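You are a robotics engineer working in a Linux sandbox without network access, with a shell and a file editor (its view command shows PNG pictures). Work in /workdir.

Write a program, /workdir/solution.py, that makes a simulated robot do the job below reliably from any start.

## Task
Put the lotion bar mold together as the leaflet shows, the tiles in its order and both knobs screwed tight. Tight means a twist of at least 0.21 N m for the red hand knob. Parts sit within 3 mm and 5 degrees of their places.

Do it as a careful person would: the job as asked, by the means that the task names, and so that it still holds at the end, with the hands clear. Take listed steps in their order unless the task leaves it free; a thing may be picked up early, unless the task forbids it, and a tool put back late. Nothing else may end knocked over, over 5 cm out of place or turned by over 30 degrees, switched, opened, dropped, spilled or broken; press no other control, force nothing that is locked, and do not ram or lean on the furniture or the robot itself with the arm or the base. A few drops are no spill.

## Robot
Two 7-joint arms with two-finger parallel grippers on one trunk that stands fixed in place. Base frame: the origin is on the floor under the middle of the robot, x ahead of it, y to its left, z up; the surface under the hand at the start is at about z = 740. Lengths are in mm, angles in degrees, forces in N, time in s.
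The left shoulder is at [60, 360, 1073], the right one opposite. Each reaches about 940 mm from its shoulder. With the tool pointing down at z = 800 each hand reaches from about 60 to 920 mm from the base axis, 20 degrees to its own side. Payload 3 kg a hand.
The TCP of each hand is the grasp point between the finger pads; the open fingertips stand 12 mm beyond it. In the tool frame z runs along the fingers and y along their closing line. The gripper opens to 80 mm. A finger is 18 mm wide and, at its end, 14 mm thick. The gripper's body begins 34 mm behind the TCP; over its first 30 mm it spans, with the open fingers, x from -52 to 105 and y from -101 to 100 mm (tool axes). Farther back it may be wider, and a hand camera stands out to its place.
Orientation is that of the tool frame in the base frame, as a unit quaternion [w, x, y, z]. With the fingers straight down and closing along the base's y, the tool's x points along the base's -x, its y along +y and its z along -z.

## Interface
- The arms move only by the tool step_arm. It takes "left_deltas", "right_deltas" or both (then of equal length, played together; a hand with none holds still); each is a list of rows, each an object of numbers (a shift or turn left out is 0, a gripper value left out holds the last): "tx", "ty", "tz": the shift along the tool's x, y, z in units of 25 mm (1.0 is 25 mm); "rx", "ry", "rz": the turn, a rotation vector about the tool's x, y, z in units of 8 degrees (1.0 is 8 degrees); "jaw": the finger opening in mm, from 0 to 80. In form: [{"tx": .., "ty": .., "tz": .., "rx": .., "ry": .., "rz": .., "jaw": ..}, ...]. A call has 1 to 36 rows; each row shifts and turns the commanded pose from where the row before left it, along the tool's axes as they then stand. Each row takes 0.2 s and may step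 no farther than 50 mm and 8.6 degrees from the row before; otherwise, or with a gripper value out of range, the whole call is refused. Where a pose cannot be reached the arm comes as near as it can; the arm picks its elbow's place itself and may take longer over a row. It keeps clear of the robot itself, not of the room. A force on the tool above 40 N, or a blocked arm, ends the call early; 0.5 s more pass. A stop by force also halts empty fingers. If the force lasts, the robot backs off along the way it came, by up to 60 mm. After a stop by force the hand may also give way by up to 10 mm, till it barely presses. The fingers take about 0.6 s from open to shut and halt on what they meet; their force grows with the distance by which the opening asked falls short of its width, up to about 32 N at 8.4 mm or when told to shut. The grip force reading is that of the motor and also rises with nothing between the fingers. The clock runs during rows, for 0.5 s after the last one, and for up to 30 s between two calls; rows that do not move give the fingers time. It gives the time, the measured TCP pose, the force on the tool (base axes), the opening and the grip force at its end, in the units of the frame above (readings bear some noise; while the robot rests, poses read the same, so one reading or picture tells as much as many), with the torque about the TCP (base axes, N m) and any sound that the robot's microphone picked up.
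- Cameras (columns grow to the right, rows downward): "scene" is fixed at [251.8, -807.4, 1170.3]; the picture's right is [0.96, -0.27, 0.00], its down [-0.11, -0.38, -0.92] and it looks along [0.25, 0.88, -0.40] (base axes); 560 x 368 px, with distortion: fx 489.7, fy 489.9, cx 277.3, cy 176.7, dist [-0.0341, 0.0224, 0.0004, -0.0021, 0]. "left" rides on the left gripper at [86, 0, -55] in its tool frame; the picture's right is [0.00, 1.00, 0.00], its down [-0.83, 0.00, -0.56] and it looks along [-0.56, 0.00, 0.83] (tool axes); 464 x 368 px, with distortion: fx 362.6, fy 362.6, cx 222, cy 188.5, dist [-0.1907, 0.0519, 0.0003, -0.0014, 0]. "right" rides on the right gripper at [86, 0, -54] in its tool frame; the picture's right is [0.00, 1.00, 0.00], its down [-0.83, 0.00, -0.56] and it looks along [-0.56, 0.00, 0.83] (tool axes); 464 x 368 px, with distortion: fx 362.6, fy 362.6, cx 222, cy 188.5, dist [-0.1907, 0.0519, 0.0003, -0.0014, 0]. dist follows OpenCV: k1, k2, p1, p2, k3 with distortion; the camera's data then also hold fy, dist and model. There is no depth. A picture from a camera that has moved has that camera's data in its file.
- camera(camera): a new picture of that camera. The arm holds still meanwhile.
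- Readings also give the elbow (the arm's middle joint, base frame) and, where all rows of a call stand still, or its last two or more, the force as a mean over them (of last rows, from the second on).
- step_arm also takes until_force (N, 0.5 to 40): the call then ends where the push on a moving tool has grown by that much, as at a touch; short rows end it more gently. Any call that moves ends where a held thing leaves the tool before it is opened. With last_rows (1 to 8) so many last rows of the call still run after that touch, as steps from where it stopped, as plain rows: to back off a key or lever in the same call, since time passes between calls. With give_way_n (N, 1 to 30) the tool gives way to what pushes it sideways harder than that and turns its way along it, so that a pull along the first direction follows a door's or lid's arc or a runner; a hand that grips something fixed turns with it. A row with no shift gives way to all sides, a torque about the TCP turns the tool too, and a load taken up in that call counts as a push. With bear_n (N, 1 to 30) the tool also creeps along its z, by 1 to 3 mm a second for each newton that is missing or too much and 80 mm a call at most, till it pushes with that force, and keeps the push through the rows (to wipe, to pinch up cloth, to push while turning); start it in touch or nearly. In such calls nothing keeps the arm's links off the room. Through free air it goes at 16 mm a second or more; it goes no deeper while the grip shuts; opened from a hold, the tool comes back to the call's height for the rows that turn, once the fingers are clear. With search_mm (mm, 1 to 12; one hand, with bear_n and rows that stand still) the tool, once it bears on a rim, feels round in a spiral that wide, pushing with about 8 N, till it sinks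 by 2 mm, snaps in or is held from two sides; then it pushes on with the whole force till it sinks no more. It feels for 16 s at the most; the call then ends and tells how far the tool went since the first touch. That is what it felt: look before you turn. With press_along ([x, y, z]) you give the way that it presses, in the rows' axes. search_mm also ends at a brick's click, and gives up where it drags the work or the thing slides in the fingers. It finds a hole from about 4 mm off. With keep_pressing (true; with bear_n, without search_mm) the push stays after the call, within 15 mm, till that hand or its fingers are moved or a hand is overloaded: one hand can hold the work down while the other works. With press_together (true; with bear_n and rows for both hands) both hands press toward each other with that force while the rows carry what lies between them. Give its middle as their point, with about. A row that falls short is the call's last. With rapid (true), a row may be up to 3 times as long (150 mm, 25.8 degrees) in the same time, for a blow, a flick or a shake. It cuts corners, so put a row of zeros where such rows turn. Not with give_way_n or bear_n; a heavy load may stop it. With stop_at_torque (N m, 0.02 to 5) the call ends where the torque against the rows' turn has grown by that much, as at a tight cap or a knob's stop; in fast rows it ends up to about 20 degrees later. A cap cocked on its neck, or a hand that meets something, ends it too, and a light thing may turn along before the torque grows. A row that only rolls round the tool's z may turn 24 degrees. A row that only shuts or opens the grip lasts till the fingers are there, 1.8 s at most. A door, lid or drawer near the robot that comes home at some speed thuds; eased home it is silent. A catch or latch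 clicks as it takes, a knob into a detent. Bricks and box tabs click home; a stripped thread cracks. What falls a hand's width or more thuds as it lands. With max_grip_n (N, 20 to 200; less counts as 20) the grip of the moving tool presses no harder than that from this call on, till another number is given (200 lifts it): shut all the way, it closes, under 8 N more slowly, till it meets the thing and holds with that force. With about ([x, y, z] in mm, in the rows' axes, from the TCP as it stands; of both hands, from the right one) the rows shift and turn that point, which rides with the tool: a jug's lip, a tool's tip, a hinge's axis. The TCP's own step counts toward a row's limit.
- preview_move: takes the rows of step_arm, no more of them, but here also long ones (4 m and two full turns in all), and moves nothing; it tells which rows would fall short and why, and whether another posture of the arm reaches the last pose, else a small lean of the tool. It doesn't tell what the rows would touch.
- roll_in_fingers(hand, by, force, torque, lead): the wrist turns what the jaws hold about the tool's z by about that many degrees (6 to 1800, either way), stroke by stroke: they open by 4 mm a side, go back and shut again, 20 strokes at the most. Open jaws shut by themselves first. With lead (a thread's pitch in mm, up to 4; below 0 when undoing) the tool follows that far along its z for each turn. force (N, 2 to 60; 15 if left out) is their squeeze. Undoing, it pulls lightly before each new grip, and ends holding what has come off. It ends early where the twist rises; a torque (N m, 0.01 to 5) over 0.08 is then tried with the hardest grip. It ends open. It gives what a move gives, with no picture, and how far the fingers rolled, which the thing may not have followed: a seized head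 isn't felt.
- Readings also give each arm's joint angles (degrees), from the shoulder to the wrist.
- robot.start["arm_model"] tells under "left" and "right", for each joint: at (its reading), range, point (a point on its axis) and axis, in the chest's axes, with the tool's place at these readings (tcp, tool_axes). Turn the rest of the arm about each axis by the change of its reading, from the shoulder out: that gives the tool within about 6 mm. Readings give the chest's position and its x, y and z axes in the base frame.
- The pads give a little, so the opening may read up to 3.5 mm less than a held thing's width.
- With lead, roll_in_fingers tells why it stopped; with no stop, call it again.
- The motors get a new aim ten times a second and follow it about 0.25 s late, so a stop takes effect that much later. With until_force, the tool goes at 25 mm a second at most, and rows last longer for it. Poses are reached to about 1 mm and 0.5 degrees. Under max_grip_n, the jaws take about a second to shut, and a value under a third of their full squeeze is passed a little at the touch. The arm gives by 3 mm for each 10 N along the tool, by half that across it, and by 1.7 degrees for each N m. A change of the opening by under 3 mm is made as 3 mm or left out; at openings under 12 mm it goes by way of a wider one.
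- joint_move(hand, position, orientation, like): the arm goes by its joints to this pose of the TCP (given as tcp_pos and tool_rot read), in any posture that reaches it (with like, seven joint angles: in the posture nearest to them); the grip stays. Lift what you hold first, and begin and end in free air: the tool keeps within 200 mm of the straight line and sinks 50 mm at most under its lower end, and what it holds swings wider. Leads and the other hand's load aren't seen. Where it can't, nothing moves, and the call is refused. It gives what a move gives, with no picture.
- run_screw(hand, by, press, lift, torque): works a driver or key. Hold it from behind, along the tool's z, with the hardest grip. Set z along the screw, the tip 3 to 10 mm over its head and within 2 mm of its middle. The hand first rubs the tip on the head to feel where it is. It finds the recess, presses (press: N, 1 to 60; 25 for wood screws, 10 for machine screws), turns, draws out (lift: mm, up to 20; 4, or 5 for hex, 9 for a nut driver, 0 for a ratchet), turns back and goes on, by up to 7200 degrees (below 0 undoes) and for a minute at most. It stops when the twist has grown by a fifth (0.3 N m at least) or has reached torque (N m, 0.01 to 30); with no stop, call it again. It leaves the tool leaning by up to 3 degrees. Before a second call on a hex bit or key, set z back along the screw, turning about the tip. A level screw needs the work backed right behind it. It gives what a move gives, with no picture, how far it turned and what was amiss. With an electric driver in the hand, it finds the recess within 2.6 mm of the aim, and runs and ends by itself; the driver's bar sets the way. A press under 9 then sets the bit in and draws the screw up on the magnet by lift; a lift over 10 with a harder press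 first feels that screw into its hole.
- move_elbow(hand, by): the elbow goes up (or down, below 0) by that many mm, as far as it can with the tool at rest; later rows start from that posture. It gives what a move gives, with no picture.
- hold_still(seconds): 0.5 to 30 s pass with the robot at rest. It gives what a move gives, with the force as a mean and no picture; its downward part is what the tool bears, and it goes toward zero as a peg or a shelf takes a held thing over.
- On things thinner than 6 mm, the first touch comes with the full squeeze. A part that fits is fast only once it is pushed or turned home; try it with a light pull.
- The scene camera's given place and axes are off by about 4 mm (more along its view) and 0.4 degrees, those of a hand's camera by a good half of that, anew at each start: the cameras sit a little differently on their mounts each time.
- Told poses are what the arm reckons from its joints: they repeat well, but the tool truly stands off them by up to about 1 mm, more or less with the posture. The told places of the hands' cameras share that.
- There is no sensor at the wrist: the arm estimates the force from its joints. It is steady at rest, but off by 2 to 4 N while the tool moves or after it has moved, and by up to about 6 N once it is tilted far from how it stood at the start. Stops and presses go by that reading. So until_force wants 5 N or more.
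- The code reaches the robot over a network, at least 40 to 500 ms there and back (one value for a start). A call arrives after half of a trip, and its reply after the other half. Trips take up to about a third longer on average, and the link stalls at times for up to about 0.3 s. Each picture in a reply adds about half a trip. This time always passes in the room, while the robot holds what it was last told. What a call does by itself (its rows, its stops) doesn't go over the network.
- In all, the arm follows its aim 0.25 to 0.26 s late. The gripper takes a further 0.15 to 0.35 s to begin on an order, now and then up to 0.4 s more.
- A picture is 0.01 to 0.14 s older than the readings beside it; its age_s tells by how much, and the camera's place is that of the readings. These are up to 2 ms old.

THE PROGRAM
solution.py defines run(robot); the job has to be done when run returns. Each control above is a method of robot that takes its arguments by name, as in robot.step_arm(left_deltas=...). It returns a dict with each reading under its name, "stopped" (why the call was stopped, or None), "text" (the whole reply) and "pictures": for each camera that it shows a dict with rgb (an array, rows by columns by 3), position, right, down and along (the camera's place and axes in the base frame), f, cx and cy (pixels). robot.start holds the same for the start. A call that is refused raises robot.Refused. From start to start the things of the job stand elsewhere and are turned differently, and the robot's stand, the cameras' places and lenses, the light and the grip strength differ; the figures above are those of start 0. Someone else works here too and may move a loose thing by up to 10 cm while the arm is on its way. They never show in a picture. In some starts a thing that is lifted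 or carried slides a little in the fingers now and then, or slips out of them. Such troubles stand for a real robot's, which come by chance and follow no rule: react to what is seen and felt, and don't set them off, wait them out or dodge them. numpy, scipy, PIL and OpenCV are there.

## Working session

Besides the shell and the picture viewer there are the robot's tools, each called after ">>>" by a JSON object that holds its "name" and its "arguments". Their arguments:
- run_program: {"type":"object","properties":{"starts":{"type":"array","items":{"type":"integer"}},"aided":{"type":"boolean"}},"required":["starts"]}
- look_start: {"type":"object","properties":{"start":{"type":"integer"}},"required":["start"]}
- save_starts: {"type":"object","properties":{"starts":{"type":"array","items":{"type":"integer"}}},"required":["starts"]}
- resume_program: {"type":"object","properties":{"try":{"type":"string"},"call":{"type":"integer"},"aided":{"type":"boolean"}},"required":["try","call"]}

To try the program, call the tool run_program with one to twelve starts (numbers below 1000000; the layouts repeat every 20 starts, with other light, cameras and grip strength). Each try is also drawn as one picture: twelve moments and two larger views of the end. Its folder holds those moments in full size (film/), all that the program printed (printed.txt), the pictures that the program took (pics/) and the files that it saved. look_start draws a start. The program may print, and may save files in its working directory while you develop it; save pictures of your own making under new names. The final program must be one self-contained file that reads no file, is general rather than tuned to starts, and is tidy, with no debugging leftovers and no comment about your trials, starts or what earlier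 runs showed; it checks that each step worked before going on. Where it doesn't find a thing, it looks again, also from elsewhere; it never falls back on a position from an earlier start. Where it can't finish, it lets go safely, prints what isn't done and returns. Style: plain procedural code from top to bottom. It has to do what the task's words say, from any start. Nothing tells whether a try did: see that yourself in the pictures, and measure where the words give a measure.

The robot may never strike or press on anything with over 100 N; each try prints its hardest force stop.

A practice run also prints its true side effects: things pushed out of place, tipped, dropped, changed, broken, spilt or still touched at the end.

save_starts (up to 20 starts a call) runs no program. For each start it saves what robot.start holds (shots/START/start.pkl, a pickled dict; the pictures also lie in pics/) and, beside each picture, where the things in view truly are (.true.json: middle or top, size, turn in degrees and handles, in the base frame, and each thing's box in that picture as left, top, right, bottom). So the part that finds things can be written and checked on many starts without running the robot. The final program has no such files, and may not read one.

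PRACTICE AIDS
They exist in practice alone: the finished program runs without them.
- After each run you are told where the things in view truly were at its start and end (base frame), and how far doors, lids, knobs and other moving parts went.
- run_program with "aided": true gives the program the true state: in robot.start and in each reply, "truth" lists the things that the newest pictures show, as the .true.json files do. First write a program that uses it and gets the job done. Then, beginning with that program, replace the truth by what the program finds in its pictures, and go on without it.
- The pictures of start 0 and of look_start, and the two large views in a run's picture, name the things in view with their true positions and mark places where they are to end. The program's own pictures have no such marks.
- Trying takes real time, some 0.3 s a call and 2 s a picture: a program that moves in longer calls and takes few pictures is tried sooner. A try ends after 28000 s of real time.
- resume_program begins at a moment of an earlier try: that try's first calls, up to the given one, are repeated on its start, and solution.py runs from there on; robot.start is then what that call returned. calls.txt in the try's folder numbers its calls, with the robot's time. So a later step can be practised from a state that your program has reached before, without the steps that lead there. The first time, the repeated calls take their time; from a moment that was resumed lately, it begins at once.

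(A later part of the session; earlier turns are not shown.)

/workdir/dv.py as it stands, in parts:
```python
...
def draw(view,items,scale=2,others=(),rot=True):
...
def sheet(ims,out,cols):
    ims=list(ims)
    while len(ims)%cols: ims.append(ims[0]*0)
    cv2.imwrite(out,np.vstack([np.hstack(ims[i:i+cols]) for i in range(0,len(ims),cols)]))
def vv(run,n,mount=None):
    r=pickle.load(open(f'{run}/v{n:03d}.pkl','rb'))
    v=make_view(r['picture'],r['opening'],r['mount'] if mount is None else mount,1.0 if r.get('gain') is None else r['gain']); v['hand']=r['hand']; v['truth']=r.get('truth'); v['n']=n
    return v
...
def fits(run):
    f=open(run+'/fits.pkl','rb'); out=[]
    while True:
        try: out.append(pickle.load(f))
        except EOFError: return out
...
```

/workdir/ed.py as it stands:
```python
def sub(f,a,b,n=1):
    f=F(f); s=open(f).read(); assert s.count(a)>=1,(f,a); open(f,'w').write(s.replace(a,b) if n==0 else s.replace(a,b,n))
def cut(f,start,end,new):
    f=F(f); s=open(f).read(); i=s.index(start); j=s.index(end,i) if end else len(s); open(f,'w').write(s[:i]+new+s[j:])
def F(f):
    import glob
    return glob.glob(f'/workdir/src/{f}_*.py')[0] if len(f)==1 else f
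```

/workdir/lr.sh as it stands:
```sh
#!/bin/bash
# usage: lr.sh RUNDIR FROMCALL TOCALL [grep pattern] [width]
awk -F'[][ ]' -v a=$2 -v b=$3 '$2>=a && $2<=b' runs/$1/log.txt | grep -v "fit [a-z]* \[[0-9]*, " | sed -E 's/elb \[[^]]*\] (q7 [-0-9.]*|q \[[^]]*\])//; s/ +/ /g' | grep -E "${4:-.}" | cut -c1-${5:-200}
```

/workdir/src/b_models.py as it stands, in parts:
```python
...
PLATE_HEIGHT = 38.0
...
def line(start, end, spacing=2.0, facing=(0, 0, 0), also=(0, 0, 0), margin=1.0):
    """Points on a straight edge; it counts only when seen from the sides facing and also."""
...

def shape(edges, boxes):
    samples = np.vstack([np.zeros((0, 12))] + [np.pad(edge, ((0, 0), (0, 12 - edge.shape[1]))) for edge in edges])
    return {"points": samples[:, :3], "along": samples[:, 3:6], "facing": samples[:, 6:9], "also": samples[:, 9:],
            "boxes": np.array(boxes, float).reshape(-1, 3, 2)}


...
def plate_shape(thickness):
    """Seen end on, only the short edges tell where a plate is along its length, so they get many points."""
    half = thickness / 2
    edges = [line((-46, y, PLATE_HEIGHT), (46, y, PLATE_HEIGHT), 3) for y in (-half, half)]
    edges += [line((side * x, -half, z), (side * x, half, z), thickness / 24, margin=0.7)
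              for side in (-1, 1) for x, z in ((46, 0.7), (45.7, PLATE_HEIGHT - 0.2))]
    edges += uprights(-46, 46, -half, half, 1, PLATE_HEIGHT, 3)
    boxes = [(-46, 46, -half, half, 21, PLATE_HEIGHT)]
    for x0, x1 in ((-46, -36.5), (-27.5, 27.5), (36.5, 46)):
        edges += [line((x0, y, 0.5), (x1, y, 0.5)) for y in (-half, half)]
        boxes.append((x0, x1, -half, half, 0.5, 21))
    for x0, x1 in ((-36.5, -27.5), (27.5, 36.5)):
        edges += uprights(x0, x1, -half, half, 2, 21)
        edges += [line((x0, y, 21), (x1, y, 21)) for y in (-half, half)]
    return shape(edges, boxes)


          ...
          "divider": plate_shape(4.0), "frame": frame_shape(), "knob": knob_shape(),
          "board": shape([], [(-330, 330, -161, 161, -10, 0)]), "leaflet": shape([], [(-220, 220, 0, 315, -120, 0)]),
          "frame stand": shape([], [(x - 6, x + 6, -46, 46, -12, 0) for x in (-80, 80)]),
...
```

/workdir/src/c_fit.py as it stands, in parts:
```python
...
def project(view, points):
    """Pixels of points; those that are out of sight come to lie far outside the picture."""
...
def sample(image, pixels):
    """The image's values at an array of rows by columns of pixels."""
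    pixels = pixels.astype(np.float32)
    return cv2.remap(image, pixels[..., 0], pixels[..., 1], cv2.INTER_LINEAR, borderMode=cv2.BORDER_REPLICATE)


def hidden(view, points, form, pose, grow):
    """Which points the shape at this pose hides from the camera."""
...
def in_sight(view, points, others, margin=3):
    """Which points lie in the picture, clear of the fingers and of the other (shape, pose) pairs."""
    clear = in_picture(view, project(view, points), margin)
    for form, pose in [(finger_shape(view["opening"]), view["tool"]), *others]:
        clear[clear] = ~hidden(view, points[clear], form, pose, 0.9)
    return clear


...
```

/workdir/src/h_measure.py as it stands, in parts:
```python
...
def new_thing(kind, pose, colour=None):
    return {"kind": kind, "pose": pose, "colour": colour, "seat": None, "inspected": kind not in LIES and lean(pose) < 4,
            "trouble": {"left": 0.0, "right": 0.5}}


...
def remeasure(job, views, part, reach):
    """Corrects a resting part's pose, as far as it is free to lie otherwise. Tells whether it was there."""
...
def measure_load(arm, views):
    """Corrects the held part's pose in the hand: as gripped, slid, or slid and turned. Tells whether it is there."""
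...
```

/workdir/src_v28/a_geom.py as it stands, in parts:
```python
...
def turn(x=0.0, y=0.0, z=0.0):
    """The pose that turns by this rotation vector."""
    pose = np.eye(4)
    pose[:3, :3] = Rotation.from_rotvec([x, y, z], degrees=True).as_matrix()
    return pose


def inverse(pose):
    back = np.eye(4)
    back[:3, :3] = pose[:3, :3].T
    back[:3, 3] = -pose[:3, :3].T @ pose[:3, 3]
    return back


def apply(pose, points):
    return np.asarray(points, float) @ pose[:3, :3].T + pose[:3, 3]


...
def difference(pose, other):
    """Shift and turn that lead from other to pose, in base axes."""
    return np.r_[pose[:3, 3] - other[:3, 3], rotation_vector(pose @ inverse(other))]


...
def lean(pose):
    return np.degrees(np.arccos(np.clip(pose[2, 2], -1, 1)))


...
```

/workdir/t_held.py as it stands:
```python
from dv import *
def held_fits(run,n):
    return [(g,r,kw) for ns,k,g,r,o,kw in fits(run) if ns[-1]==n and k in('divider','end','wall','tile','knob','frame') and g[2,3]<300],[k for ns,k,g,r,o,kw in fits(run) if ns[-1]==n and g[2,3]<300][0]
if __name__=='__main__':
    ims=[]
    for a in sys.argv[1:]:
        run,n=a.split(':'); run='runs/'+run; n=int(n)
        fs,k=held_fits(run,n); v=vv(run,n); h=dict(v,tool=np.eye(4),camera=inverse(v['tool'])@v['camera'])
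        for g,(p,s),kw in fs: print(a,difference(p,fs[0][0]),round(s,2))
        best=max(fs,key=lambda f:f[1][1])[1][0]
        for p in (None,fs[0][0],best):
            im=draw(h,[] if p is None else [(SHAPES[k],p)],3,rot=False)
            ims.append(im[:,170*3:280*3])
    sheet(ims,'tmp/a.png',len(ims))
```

View /workdir/tmp/a.png

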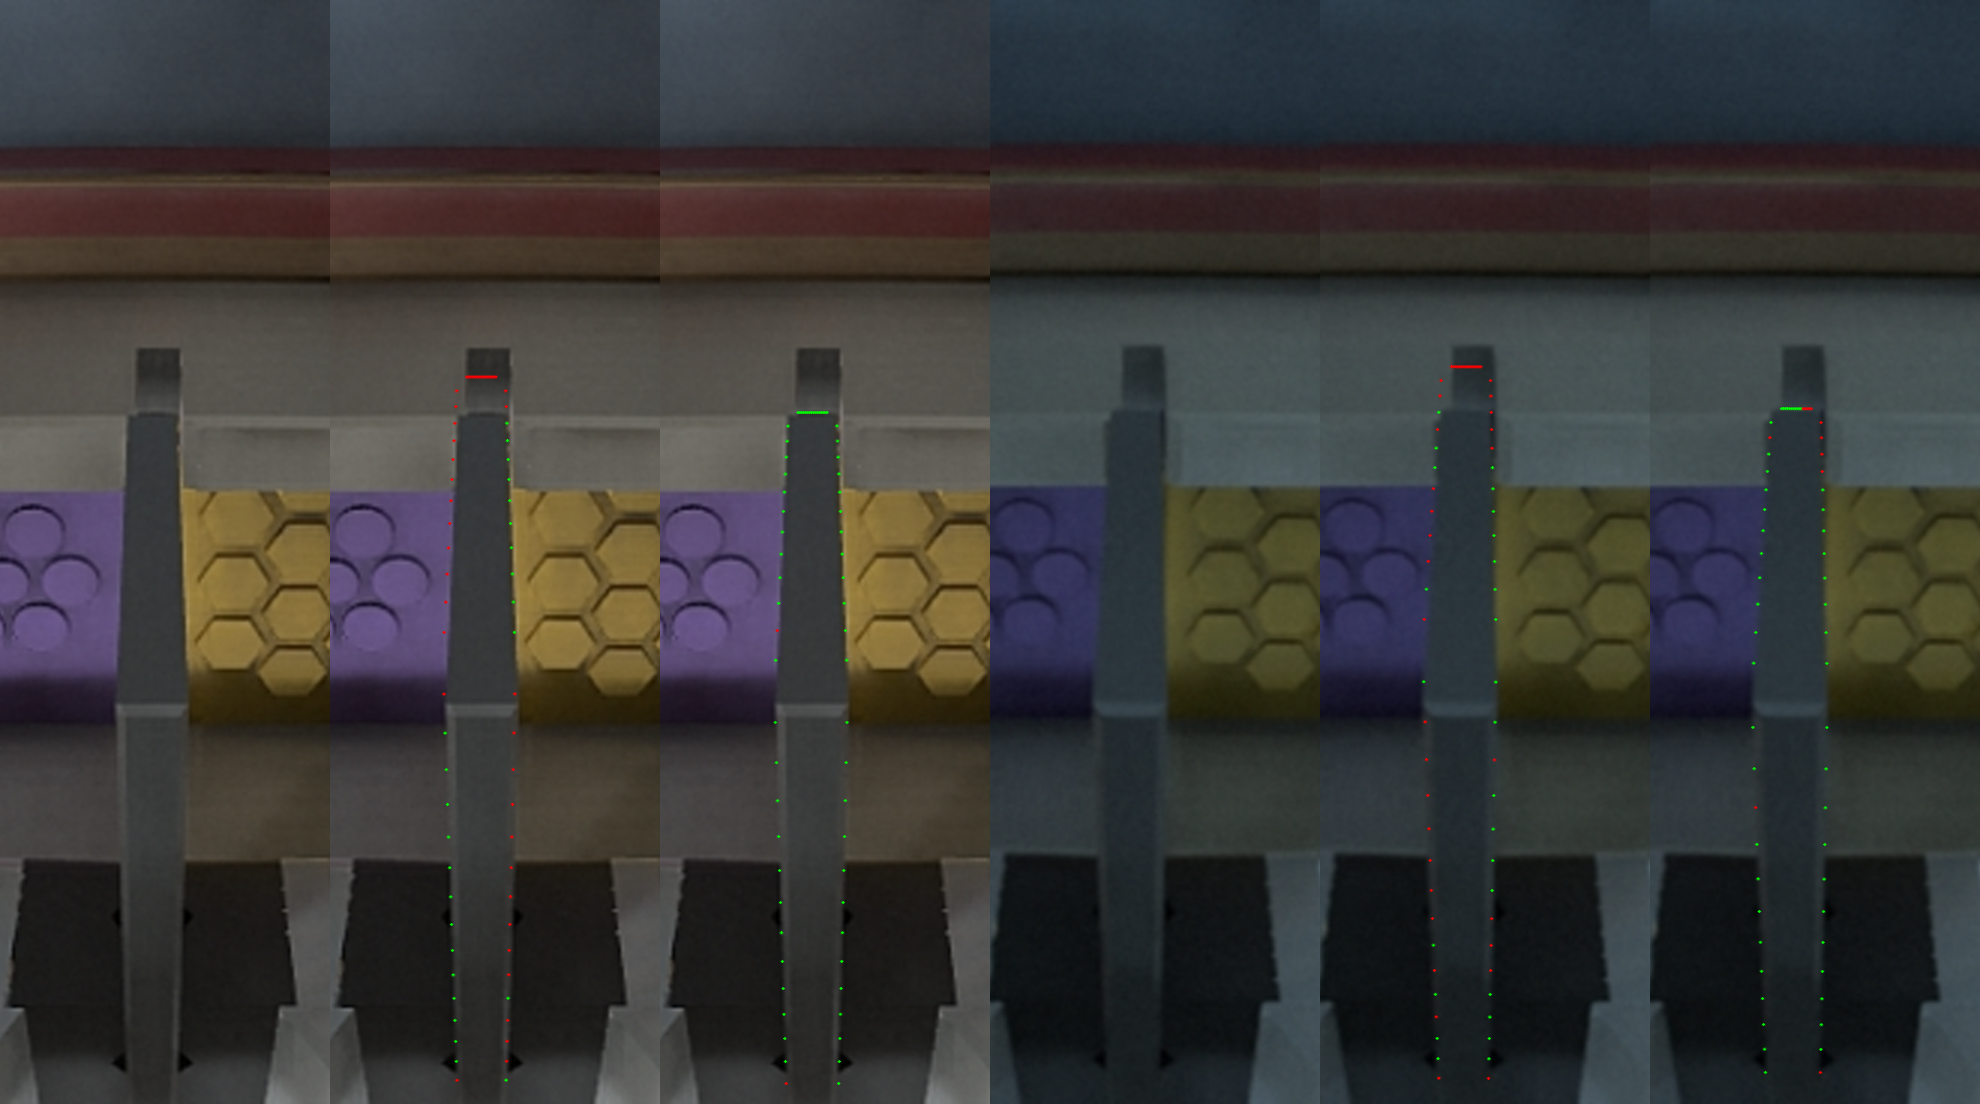

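```bash
cd /workdir && python - <<'E'
from dv import *
import re
# views of flat-lying plates
for run in sorted(glob.glob('runs/029_*')+glob.glob('runs/02[5-8]_*')):
    try: fs=fits(run)
    except Exception as e: continue
    out=[(ns[-1],k,round(s,2),round(lean(p))) for ns,k,g,(p,s),o,kw in fs if k in('divider','end') and p[2,3]>300 and 80<lean(p)<100 and len(ns)<=2 and s>0.6]
    print(run,out[:8])
E
```

```text
runs/025_start68 []
runs/026_start68 [(10, 'divider', 0.86, 90), (11, 'divider', 0.86, 90), (23, 'divider', 0.61, 87), (24, 'divider', 0.65, 88), (36, 'divider', 0.71, 87), (37, 'divider', 0.67, 87), (49, 'divider', 0.84, 91), (50, 'divider', 0.83, 91)]
runs/027_start68 []
runs/028_start68 [(10, 'divider', 0.85, 90), (11, 'divider', 0.86, 90), (23, 'divider', 0.68, 86), (24, 'divider', 0.63, 86), (35, 'divider', 0.72, 88), (36, 'divider', 0.74, 88)]
runs/029_start1000 []
runs/029_start1001 []
runs/029_start1002 []
runs/029_start1003 []
runs/029_start1004 []
runs/029_start1005 [(163, 'divider', 0.81, 92), (164, 'divider', 0.77, 92), (165, 'divider', 0.78, 92), (180, 'divider', 0.91, 89), (181, 'divider', 0.86, 89), (182, 'divider', 0.83, 89)]
runs/029_start1006 []
runs/029_start1007 []
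```

```bash
cd /workdir && python - <<'E'
from dv import *
ims=[]
for run,n in (('runs/029_start1005',182),('runs/026_start68',11)):
    v=vv(run,n); p=[p for ns,k,g,(p,s),o,kw in fits(run) if ns[-1]==n and k=='divider'][-1]
    # rectify the upper face
    face=2*np.sign(p[2,1])
    X,Z=np.meshgrid(np.arange(-52,52,0.1),np.arange(44,-6,-0.1))
    P=apply(p,np.stack([X,0*X+face,Z],-1))
    im=sample(v['rgb'],project(v,P))[:,:,::-1]
    im=np.clip((im-im.min())*255/(np.percentile(im,99.5)-im.min()),0,255).astype(np.uint8).copy()
    for x in (-46,-36.5,-27.5,27.5,36.5,46): cv2.line(im,(int((x+52)*10),0),(int((x+52)*10),40),(0,0,255),1);cv2.line(im,(int((x+52)*10),460),(int((x+52)*10),500),(0,0,255),1)
    for z in (0,21,38): cv2.line(im,(0,int((44-z)*10)),(40,int((44-z)*10)),(0,0,255),1);cv2.line(im,(1000,int((44-z)*10)),(1040,int((44-z)*10)),(0,0,255),1)
    ims.append(im)
sheet(ims,'tmp/a.png',1)
E
```

```text
(no output)
```

View /workdir/tmp/a.png

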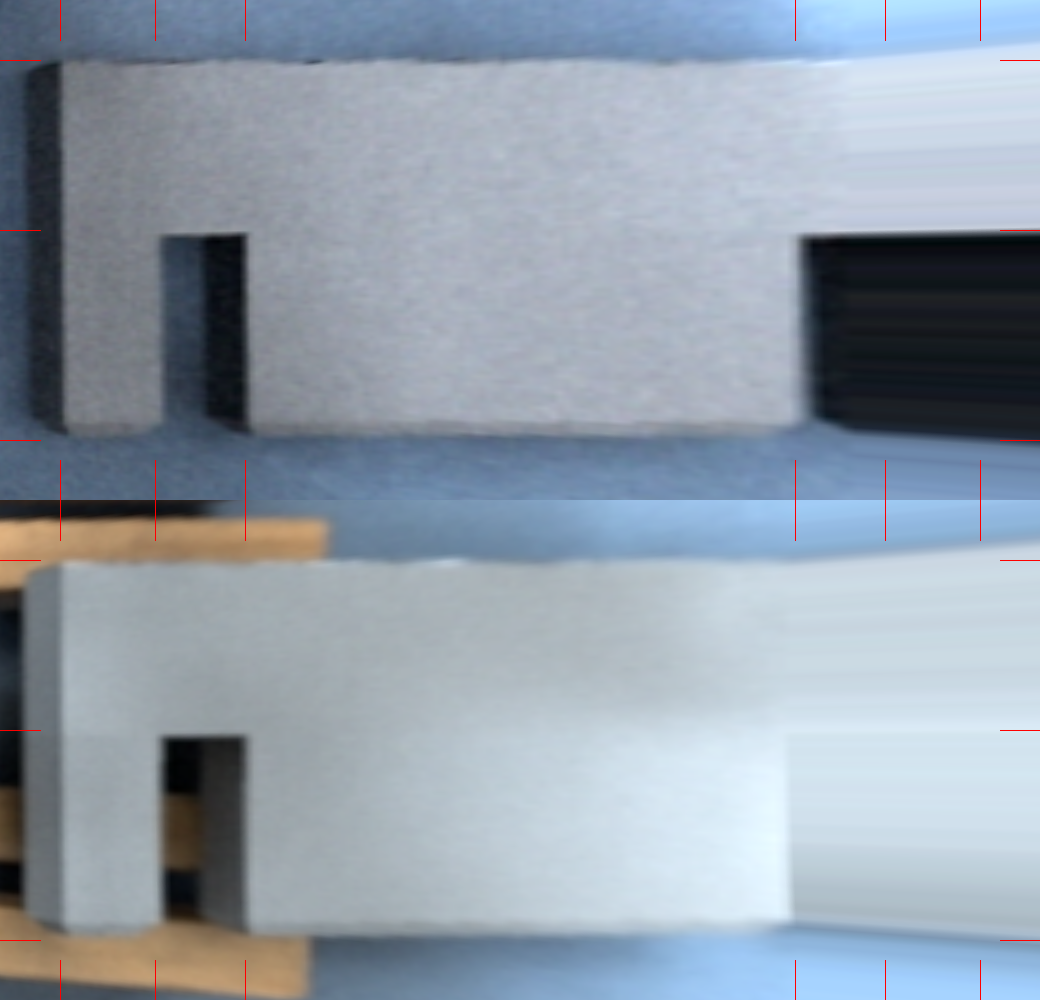

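```bash
cd /workdir && cat > t_held2.py <<'E'
from dv import *
from t_held import held_fits
ims=[]
def marks(v,p,sc=3):
    im=draw(v,[],sc,rot=False); im=np.clip(im*1.6,0,255).astype(np.uint8)
    for x,z in ((46,0.7),(46,38),(-46,38)):
        for y in (-4,4):
            q=(project(v,apply(p,[(x,y,z),(x,y*0.5,z)]))+0.5)*sc-0.5
            cv2.line(im,tuple(np.int32(q[0])),tuple(np.int32(q[1])),(0,0,255),1)
    c=int(project(v,apply(p,[(46,0,38)]))[0,0]) if abs(project(v,apply(p,[(46,0,38)]))[0,0]-222)<100 else 222
    return im[:,(c-30)*sc:(c+30)*sc]
for a in sys.argv[1:]:
    run,n=a.split(':'); run='runs/'+run; n=int(n)
    fs,k=held_fits(run,n)
    p=[p for ns,kk,g,(p,s),o,kw in fits(run) if ns[-1]==n-2 and kk==k][-1]
    for m in (n-3,n-2):
        v=vv(run,m); 
        if (inverse(p)@v['camera'])[0,3]<0: p=p@turn(z=180)
        ims.append(marks(v,p))
    for m in (n-1,n):
        v=vv(run,m); q=v['tool']@fs[0][0]
        if (inverse(q)@v['camera'])[0,3]<0: q=q@turn(z=180)
        ims.append(marks(v,q))
sheet(ims,'tmp/a.png',len(ims))
E
python t_held2.py 030_start91:80 030_start84:85
```

```text
(no output)
```

View /workdir/tmp/a.png

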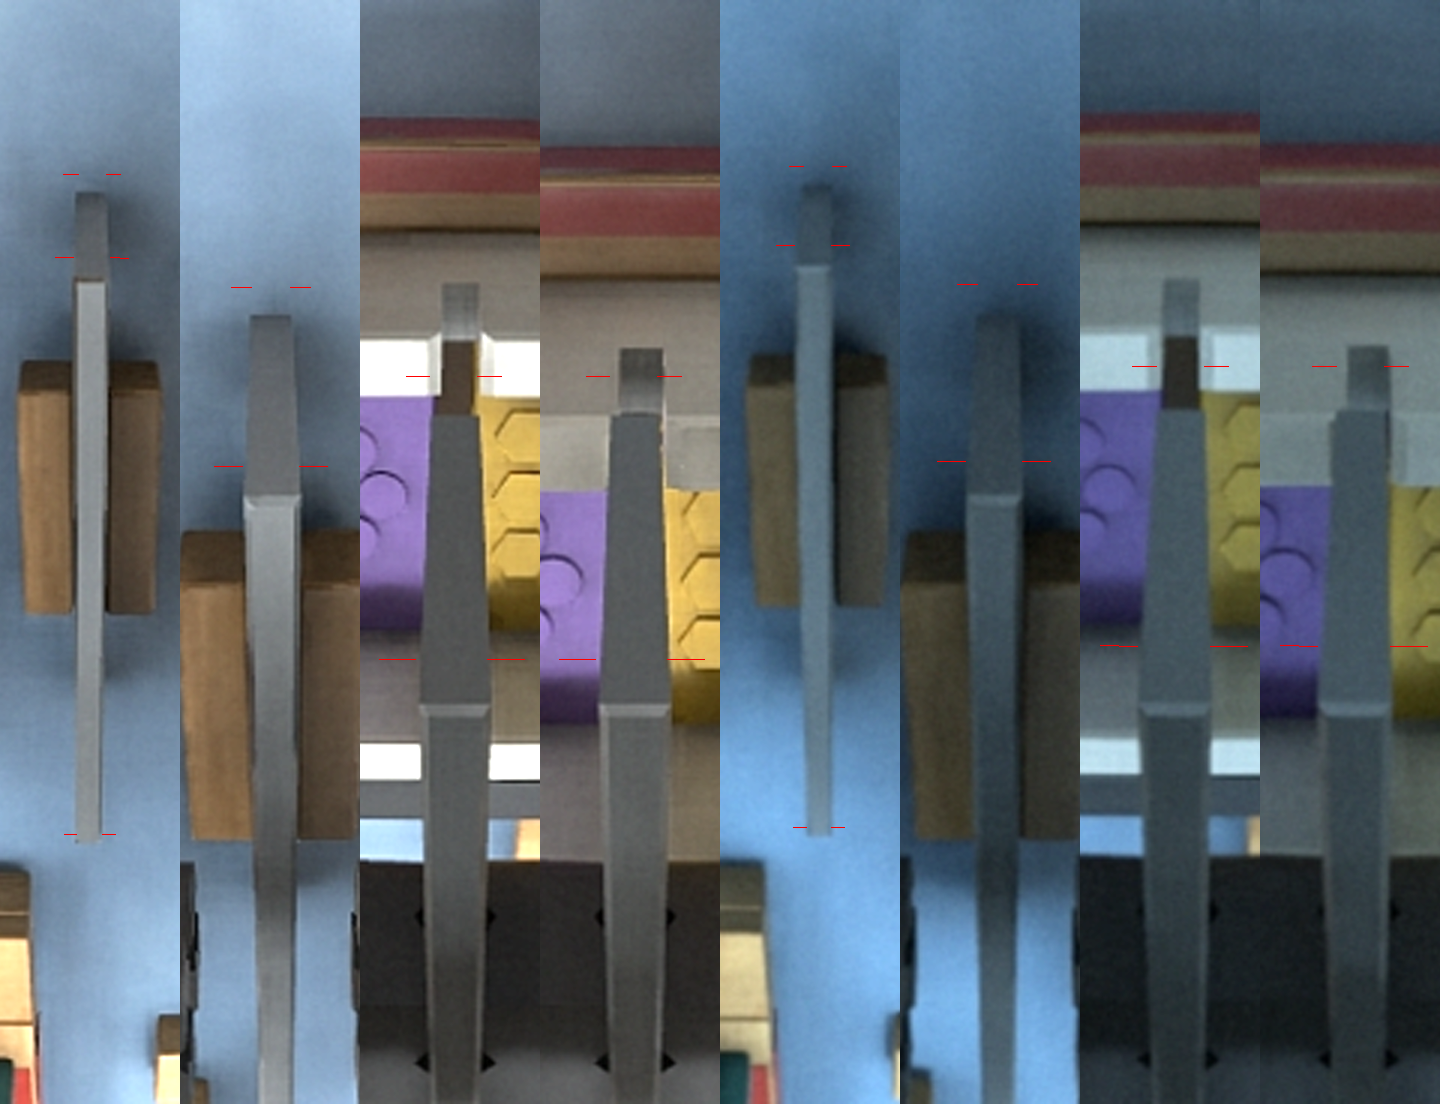

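```bash
cd /workdir && python - <<'E'
from ed import *
sub('b','''    edges += [line((side * x, -half, z), (side * x, half, z), thickness / 24, margin=0.7)
              for side in (-1, 1) for x, z in ((46, 0.7), (45.7, PLATE_HEIGHT - 0.2))]
''','''    for side, (x, z, seen) in itertools.product((-1, 1), ((46, 1, 1), (46, PLATE_HEIGHT - 0.7, 1), (45.3, PLATE_HEIGHT, -1))):
        edges.append(line((side * x, -half, z), (side * x, half, z), thickness / 20, (side * seen, 0, seen), margin=0.7))
''')
sub('b','''"board": shape([], [(-330, 330, -161, 161, -10, 0)]),''','''"board": shape([], [(-330, 330, -161, 161, -10, 0)], -1.5),''')
sub('b','''def shape(edges, boxes):
''','''def shape(edges, boxes, margin=0.9):
    """Edges of other things that lie behind the shape, or within margin of that, count as hidden."""
''')
sub('b','''"boxes": np.array(boxes, float).reshape(-1, 3, 2)}''','''"boxes": np.array(boxes, float).reshape(-1, 3, 2), "margin": margin}''')
sub('c','''form, pose, 0.9)''','''form, pose, form["margin"])''')
E
cat > t_pick.py <<'E'
"""replays pick measurements of plates, then the in-hand measure"""
from dv import *
for run in sys.argv[1:]:
    F=fits(run)
    for i,(ns,k,g,(p,s),o,kw) in enumerate(F):
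        if k in('divider','end') and len(ns)==1 and g[2,3]>300 and kw['search'] is not None and kw['search'][0]==5 and lean(g)<3 and i+2<len(F) and F[i+1][0]==[ns[0],ns[0]+1] and F[i+2][2][2,3]<300:
            n=ns[0]; part=new_thing(k,g,'pale' if k=='divider' else 'teal')
            job={'things':[part]+[{'kind':a,'pose':b} for a,b in o if a!='mold']}
            a=remeasure(job,[vv(run,n)],part,5); p1=part['pose']; b=remeasure(job,[vv(run,n),vv(run,n+1)],part,1.5)
            old=F[i+1][3][0]; held=F[i+2][2]@inverse(old)@part['pose']
            vs=[vv(run,m) for m in F[i+2][0]]; arm={'load':part,'held':held,'mount':inverse(vs[0]['tool'])@vs[0]['camera']}
            d1=(inverse(g)@p1)[:3,3]; d2=(inverse(p1)@part['pose'])[:3,3]
            c=measure_load(arm,vs)
            print(run[5:],n,k,a,b,c,d1.round(1),d2.round(1),difference(arm['held'],held)[[0,1,2,4]].round(1),flush=True)
E
(python t_pick.py runs/030_start8[0-5] > tmp/p1.txt & python t_pick.py runs/030_start8[6-9] runs/030_start9* > tmp/p2.txt; wait); cat tmp/p1.txt tmp/p2.txt | sed 's/True/T/g; s/  */ /g'
```

```text
030_start80 65 end T T T [ 1.4 -0. 0. ] [ 0.1 -0. 0.8] [ 0.2 0.1 0.1 -0. ]
030_start80 71 end T T T [1.3 0.5 0. ] [-0.2 0.1 0.5] [ 0. 0.1 0. -0.1]
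030_start80 77 divider T T T [ 2.2 -0. 0.1] [0. 0.3 0.1] [ 0.1 0.1 -0. 0. ]
030_start80 83 divider T T T [2.7 0.5 0.4] [-0.5 0.2 -0. ] [ 0.1 0.1 0.8 -0. ]
030_start80 89 divider T T T [ 1.3 -0.3 0.3] [0. 0.2 0.1] [0.8 0.1 1.5 0.8]
030_start80 95 divider T T T [ 1.5 -0.4 0.1] [0.1 0.1 0.1] [ 0.2 0.1 -0. 0.1]
030_start81 64 end T T T [ 0.5 -0.2 -0.3] [-0.2 -0.1 -0.2] [-0.5 -0. -0.4 0. ]
030_start81 70 end T T T [ 1.6 -0.8 0. ] [ 0.2 0.2 -0.1] [-0.2 -0.1 -0.1 -0.1]
030_start81 76 divider T T T [ 0.7 -0.4 -0. ] [-0.2 0.1 -0. ] [ 0. 0. 0.1 -0.1]
030_start81 82 divider T T T [ 0.7 -0.5 -0.1] [ 0. -0.1 -0.2] [-0.2 0. -0.1 -0. ]
030_start81 88 divider T T T [ 1.4 -0.6 0. ] [-0.1 0.4 0. ] [-0.4 0. -0.3 0.1]
030_start81 94 divider T T T [1.6 0. 0.1] [0.1 0. 0. ] [-0.1 -0. -0.1 0. ]
030_start82 91 end T T T [ 0.8 0.5 -0. ] [-0.4 -0. -0. ] [-0.2 -0. 0.1 -0.2]
030_start82 97 end T T T [1. 0.3 0. ] [-0.2 -0.1 -0.2] [-0.4 0. 0. -0.1]
030_start82 103 divider T T T [0. 0.6 0. ] [-0. -0.1 -0. ] [-0.2 -0. -0. -0.1]
030_start82 109 divider T T T [0. 1.6 0. ] [-0.2 -0.4 -0.1] [ 0.2 0. 0.2 -0.1]
030_start82 115 divider T T T [ 1.6 -0.3 -0.1] [-0. -0.1 -0.1] [ 0. 0. 0.2 -0.2]
030_start82 121 divider T T T [ 1.1 -0. 0.1] [-0.2 0.1 -0.2] [-0.1 0. 0.1 -0.1]
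030_start83 69 end T T T [ 0.7 -0.2 0.3] [0.4 0.2 0.2] [-0.1 -0. -0. -0. ]
030_start83 75 end T T T [ 0.8 -1.5 0. ] [0. 0. 0.8] [-0.2 -0. 0.1 -0.1]
030_start83 81 divider T T T [ 1.4 0.4 -0.1] [-0.3 -0. 0. ] [ 0.1 -0. -0. 0.1]
030_start83 87 divider T T T [ 0.6 -0.8 0.1] [ 0.2 -0. 0.2] [ 0.1 -0. -0. 0. ]
030_start83 93 divider T T T [ 0.9 -0.7 0.2] [-0.3 0.1 0.1] [ 0. -0. -0.1 0.1]
030_start83 99 divider T T T [ 1. -0.7 0.1] [-0.4 -0.2 0. ] [-0.2 -0. -0.2 0.1]
030_start84 69 end T T T [ 2.6 -1. 0. ] [ 0.2 -0. 0.1] [-0.2 -0. -0.1 0. ]
030_start84 76 end T T T [ 1.8 -1. 0.1] [ 0. -0. 0.3] [ 0.1 0. -1.3 0.1]
030_start84 82 divider T T T [ 2.3 -1. 0.1] [ 0.4 -0. 0.2] [ 0.1 0. -1.7 0. ]
030_start84 89 divider T T T [ 2.3 -0.6 0.3] [0.4 0.1 0.3] [-0.1 0. -0.1 0. ]
030_start84 96 divider T T T [ 2.6 -0.7 0.2] [-0.1 -0.1 0.1] [-0.2 0. -0.2 0. ]
030_start84 120 divider T T T [-1. -2.6 -0. ] [-0.2 0.3 -0.1] [ 0.1 0.1 0.2 -0.2]
030_start84 127 divider T T T [ 1.6 -0.9 0. ] [0.4 0.4 0.2] [-0.1 0. -0.1 0. ]
030_start85 64 end T T T [ 1.4 -0.7 0. ] [ 0.3 -0.1 0.5] [-0.3 0. -0.2 0.1]
030_start85 70 end T T T [ 1.5 -0.4 0.1] [-0.2 -0. 0.7] [-0.4 0.1 -0. -0.1]
030_start85 76 divider T T T [ 1.6 0.5 -0.1] [-0.3 -0.1 0.1] [-0.2 0. 0.8 -0.1]
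030_start85 82 divider T T T [ 1.7 -0.7 0.1] [0.5 0.3 0.4] [ 0.1 0.1 -0.1 0.1]
030_start85 88 divider T T T [ 2.3 -0.1 0.1] [0.1 0.1 0.2] [ 0. 0.1 -0.2 0.1]
030_start85 94 divider T T T [ 2. -0.7 0.1] [-0.1 0.2 0.2] [-0.3 0.1 -0.3 0.1]
030_start86 83 end T T T [1.6 1.1 0. ] [-0. 0. 0.3] [ 0.1 0. -0.2 0.1]
030_start86 89 end T T T [1.3 1. 0. ] [-0.1 0.2 0.1] [-0.2 0. -0.3 0.2]
030_start86 95 divider T T T [2.1 0.5 0.2] [-0.5 0.5 -0. ] [-0.1 0. -0.1 0. ]
030_start86 101 divider T T T [2. 0.5 0.3] [-0.5 0.5 0. ] [-0.1 -0.1 -0.3 0.2]
030_start86 107 divider T T T [ 1.7 0.7 -0. ] [0.2 0.2 0.1] [ 0.1 -0. -0.1 0.1]
030_start86 113 divider T T T [1.7 0.6 0. ] [0.1 0.4 0.3] [ 0. 0. -0.1 0.1]
030_start87 79 end T T T [1.4 1.1 0.3] [ 0.2 -0.1 -0.2] [-0.1 0.1 0.1 -0.1]
030_start87 85 end T T T [2.7 1.1 0.1] [ 0.2 0.2 -0. ] [-0.4 0.2 -0.2 -0.1]
030_start87 92 divider T T T [ 2.2 1.2 -0. ] [-0.4 -0.1 0.1] [ 0.2 -0. 0.1 -0. ]
030_start87 98 divider T T T [ 2.5 1.6 -0.1] [-0.2 -0. -0.2] [ 0.1 -0. 0.1 -0.1]
030_start87 104 divider T T T [2.1 1.9 0. ] [0.1 0.2 0. ] [-0.1 0.2 -0.1 0. ]
030_start87 110 divider T T T [2.5 0.8 0.2] [0.2 0.3 0. ] [-0.2 0.2 -0. -0.1]
030_start88 65 end T T T [ 1.5 1.4 -0.2] [-0.3 -0. -0.1] [-0.3 0. -0.3 -0. ]
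030_start88 71 end T T T [0.5 1.7 0.4] [-0. 0.2 0. ] [-0.1 -0. 0.2 -0.3]
030_start88 77 divider T T T [ 1. 1.7 -0. ] [ 0.1 0. -0.1] [-0.1 0. -0.1 -0. ]
030_start88 83 divider T T T [ 1.2 1.5 -0. ] [ 0.2 0.3 -0.1] [-0. 0. 0. -0.1]
030_start88 89 divider T T T [0.9 1.4 0. ] [0.2 0.4 0. ] [-0.1 0. -0.1 0.1]
030_start88 95 divider T T T [5.6 2. 0.4] [0. 0.3 0. ] [ 0. -0. -0. 0.]
030_start89 64 end T T T [ 2.5 -0.5 0. ] [0. 0.2 0.2] [-0. 0.2 0.1 -0. ]
030_start89 71 end T T T [ 2.4 -0.9 0. ] [-0.1 0.1 -0. ] [0.4 0.2 0.9 0. ]
030_start89 77 divider T T T [ 2.2 -0.7 -0.1] [0.5 0.1 0.1] [-0.1 0.1 -0.1 0. ]
030_start89 84 divider T T T [ 2.7 -0.8 -0. ] [-0.1 0.5 -0.1] [ 0.1 0.1 0. -0. ]
030_start89 91 divider T T T [ 2.9 -0.6 0.1] [-0.3 0.2 -0.2] [-0.1 0.1 -0.1 0.1]
030_start89 98 divider T T T [ 1.8 -1.3 0. ] [-0.1 0.6 -0.1] [-0.3 0.1 -0.2 0.1]
030_start90 94 end T T T [ 1.2 -0.9 0. ] [0. 0.2 0.6] [-0.1 0.1 0.3 -0.2]
030_start91 64 end T T T [ 1.7 -0.6 0. ] [-0.1 0. 0.7] [-0.3 0.1 -0.7 -0. ]
030_start91 71 end T T T [ 1.9 -0.1 -0. ] [0.1 0.3 0.6] [-0.1 0.1 -0.1 0. ]
030_start91 77 divider T T T [ 3.1 -0.4 -0.1] [-0.2 0.2 -0. ] [ 0.1 0.1 -1.4 0. ]
030_start91 84 divider T T T [ 3.1 -0.1 0. ] [-0.2 0.2 0.1] [-0.2 0.1 -0.3 0.2]
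030_start91 91 divider T T T [ 1.9 -0.8 0.3] [0.4 0.3 0.4] [-0. 0.1 -0.1 0. ]
030_start91 97 divider T T T [ 2. -0.9 0.2] [0.1 0.2 0.2] [-0.3 0.1 -0.3 0.1]
```

```bash
cd /workdir; ./lr.sh 030_start90 265 392 "PICK|INSERT|LINE_UP|PUSH|MISFIT|SITS|SEE_HOME|EVENT|FOUND|CHOOSE|MEASURE|REPLY|SEARCH|FIND_M" 260 | head -50; python ov.py 3 1.3 030_start90:78 030_start90:79 030_start90:92 030_start90:95 030_start90:97 030_start90:98 030_start90:99 030_start90:110 030_start90:111
```

```text
[265 532s] MISFIT [ ] pale wall <[532.5 -16.7 765.6] h92.2 l0.2> <[ 0. -32. 14.] h180.0 l0.0> -> <[ 0.6 -0.2 0.3] h0.0 l0.2> (1.9s)
[265 532s] SITS pale wall <[532.5 -16.7 765.6] h92.2 l0.2> <[ 0. -32. 14.] h180.0 l0.0> <[ 0.6 -0.2 0.3] h0.0 l0.2> -> True (0.0s)
[265 532s] SEE_HOME pale wall <[532.5 -16.7 765.6] h92.2 l0.2> <[ 0. -32. 14.] h180.0 l0.0> -> seated (2.2s)
[265 532s] INSERT -> seated (3.0s)
[265 532s] CHOOSE -> PLAN teal end <[ 469.4 -265.2 750.5] h91.9 l0.0> right cost 4.4 grip <[16. 0. 28.8] h180.0 l180.0> w8 tilt None seat <[-102. 0. 20.] h90.0 l0.0> (5.0s)
[276 561s] PICK -> held (0.2s)
[277 564s] REPLY step_arm {} stopped in row 13 (right hand): the held thing left the tool; the commanded pose is now the measured one | 
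[277 564s] LINE_UP right <[-102. 0. 20.] h90.0 l0.0> 8 -> None (0.0s)
[277 564s] INSERT -> lost (0.0s)
[318 632s] MEASURE_MOLD -> True (1.1s)
[318 632s] FOUND dark frame [679 -12 762]; teal end [ 683 -257 750]; pale divider [ 555 -262 750]; pale divider [ 598 -261 750]; pale divider [ 641 -259 750]; pale divider [ 512 -264 750]; red knob [482 190 749]; red knob [370 271 744]
[318 632s] SEARCH_FOR teal end <[551.8 55.7 840.9] h9.4 l0.3> -> None (6.6s)
[322 645s] MISFIT [ ] teal end <[560.1 85.9 770.8] h2.3 l0.1> <[-102. 0. 20.] h90.0 l0.0> -> None (1.5s)
[322 645s] SEE_HOME teal end <[560.1 85.9 770.8] h2.3 l0.1> <[-102. 0. 20.] h90.0 l0.0> -> lost (1.8s)
[322 645s] FOUND_IN_SEAT end teal <[-102. 0. 20.] h90.0 l0.0> -> False (1.8s)
[322 645s] CHOOSE -> PLAN teal end <[ 683.2 -257.3 750.5] h92.2 l0.0> right cost 4.5 grip <[16. 0. 28.8] h180.0 l180.0> w8 tilt None seat <[-102. 0. 20.] h90.0 l0.0> (2.1s)
[330 665s] PICK -> held (0.2s)
[334 671s] LINE_UP right <[-102. 0. 20.] h90.0 l0.0> 8 -> <[574.6 86.3 800.1] h-177.8 l178.6> (1.8s)
[337 681s] EVENT bear(0,0,-3)
[338 699s] REPLY step_arm {'bear_n': 10, 'press_along': [-0.033943158900435144, -0.0026103972161093097, 0.9994203559014768], 'search_mm': 3} | the right tool went since the first touch: [6.0, -1.5, -7.0]
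[338 699s] EVENT search(6,-2,-7)
[338 699s] PUSH_HOME right <[574.6 86.3 800.1] h-177.8 l178.6> end -> 6.78 (0.0s)
[345 713s] MISFIT [ ] teal end <[562.8 84.6 787.2] h1.7 l1.6> <[-102. 0. 20.] h90.0 l0.0> -> None (2.1s)
[345 713s] SEE_HOME teal end <[562.8 84.6 787.2] h1.7 l1.6> <[-102. 0. 20.] h90.0 l0.0> -> lost (2.4s)
[345 713s] INSERT -> lost (4.3s)
[385 780s] MEASURE_MOLD -> False (1.1s)
[385 780s] FIND_MOLD [ ] -> True (2.5s)
[389 790s] MEASURE_MOLD -> False (1.1s)
[389 790s] FOUND dark frame [679 -11 762]; pale divider [ 641 -258 750]; pale divider [ 555 -262 750]; pale divider [ 598 -260 750]; pale divider [ 512 -264 750]; red knob [482 191 749]; red knob [371 272 746]
[389 790s] SEARCH_FOR teal end <[562.8 84.6 787.2] h1.7 l1.6> -> None (10.5s)
```

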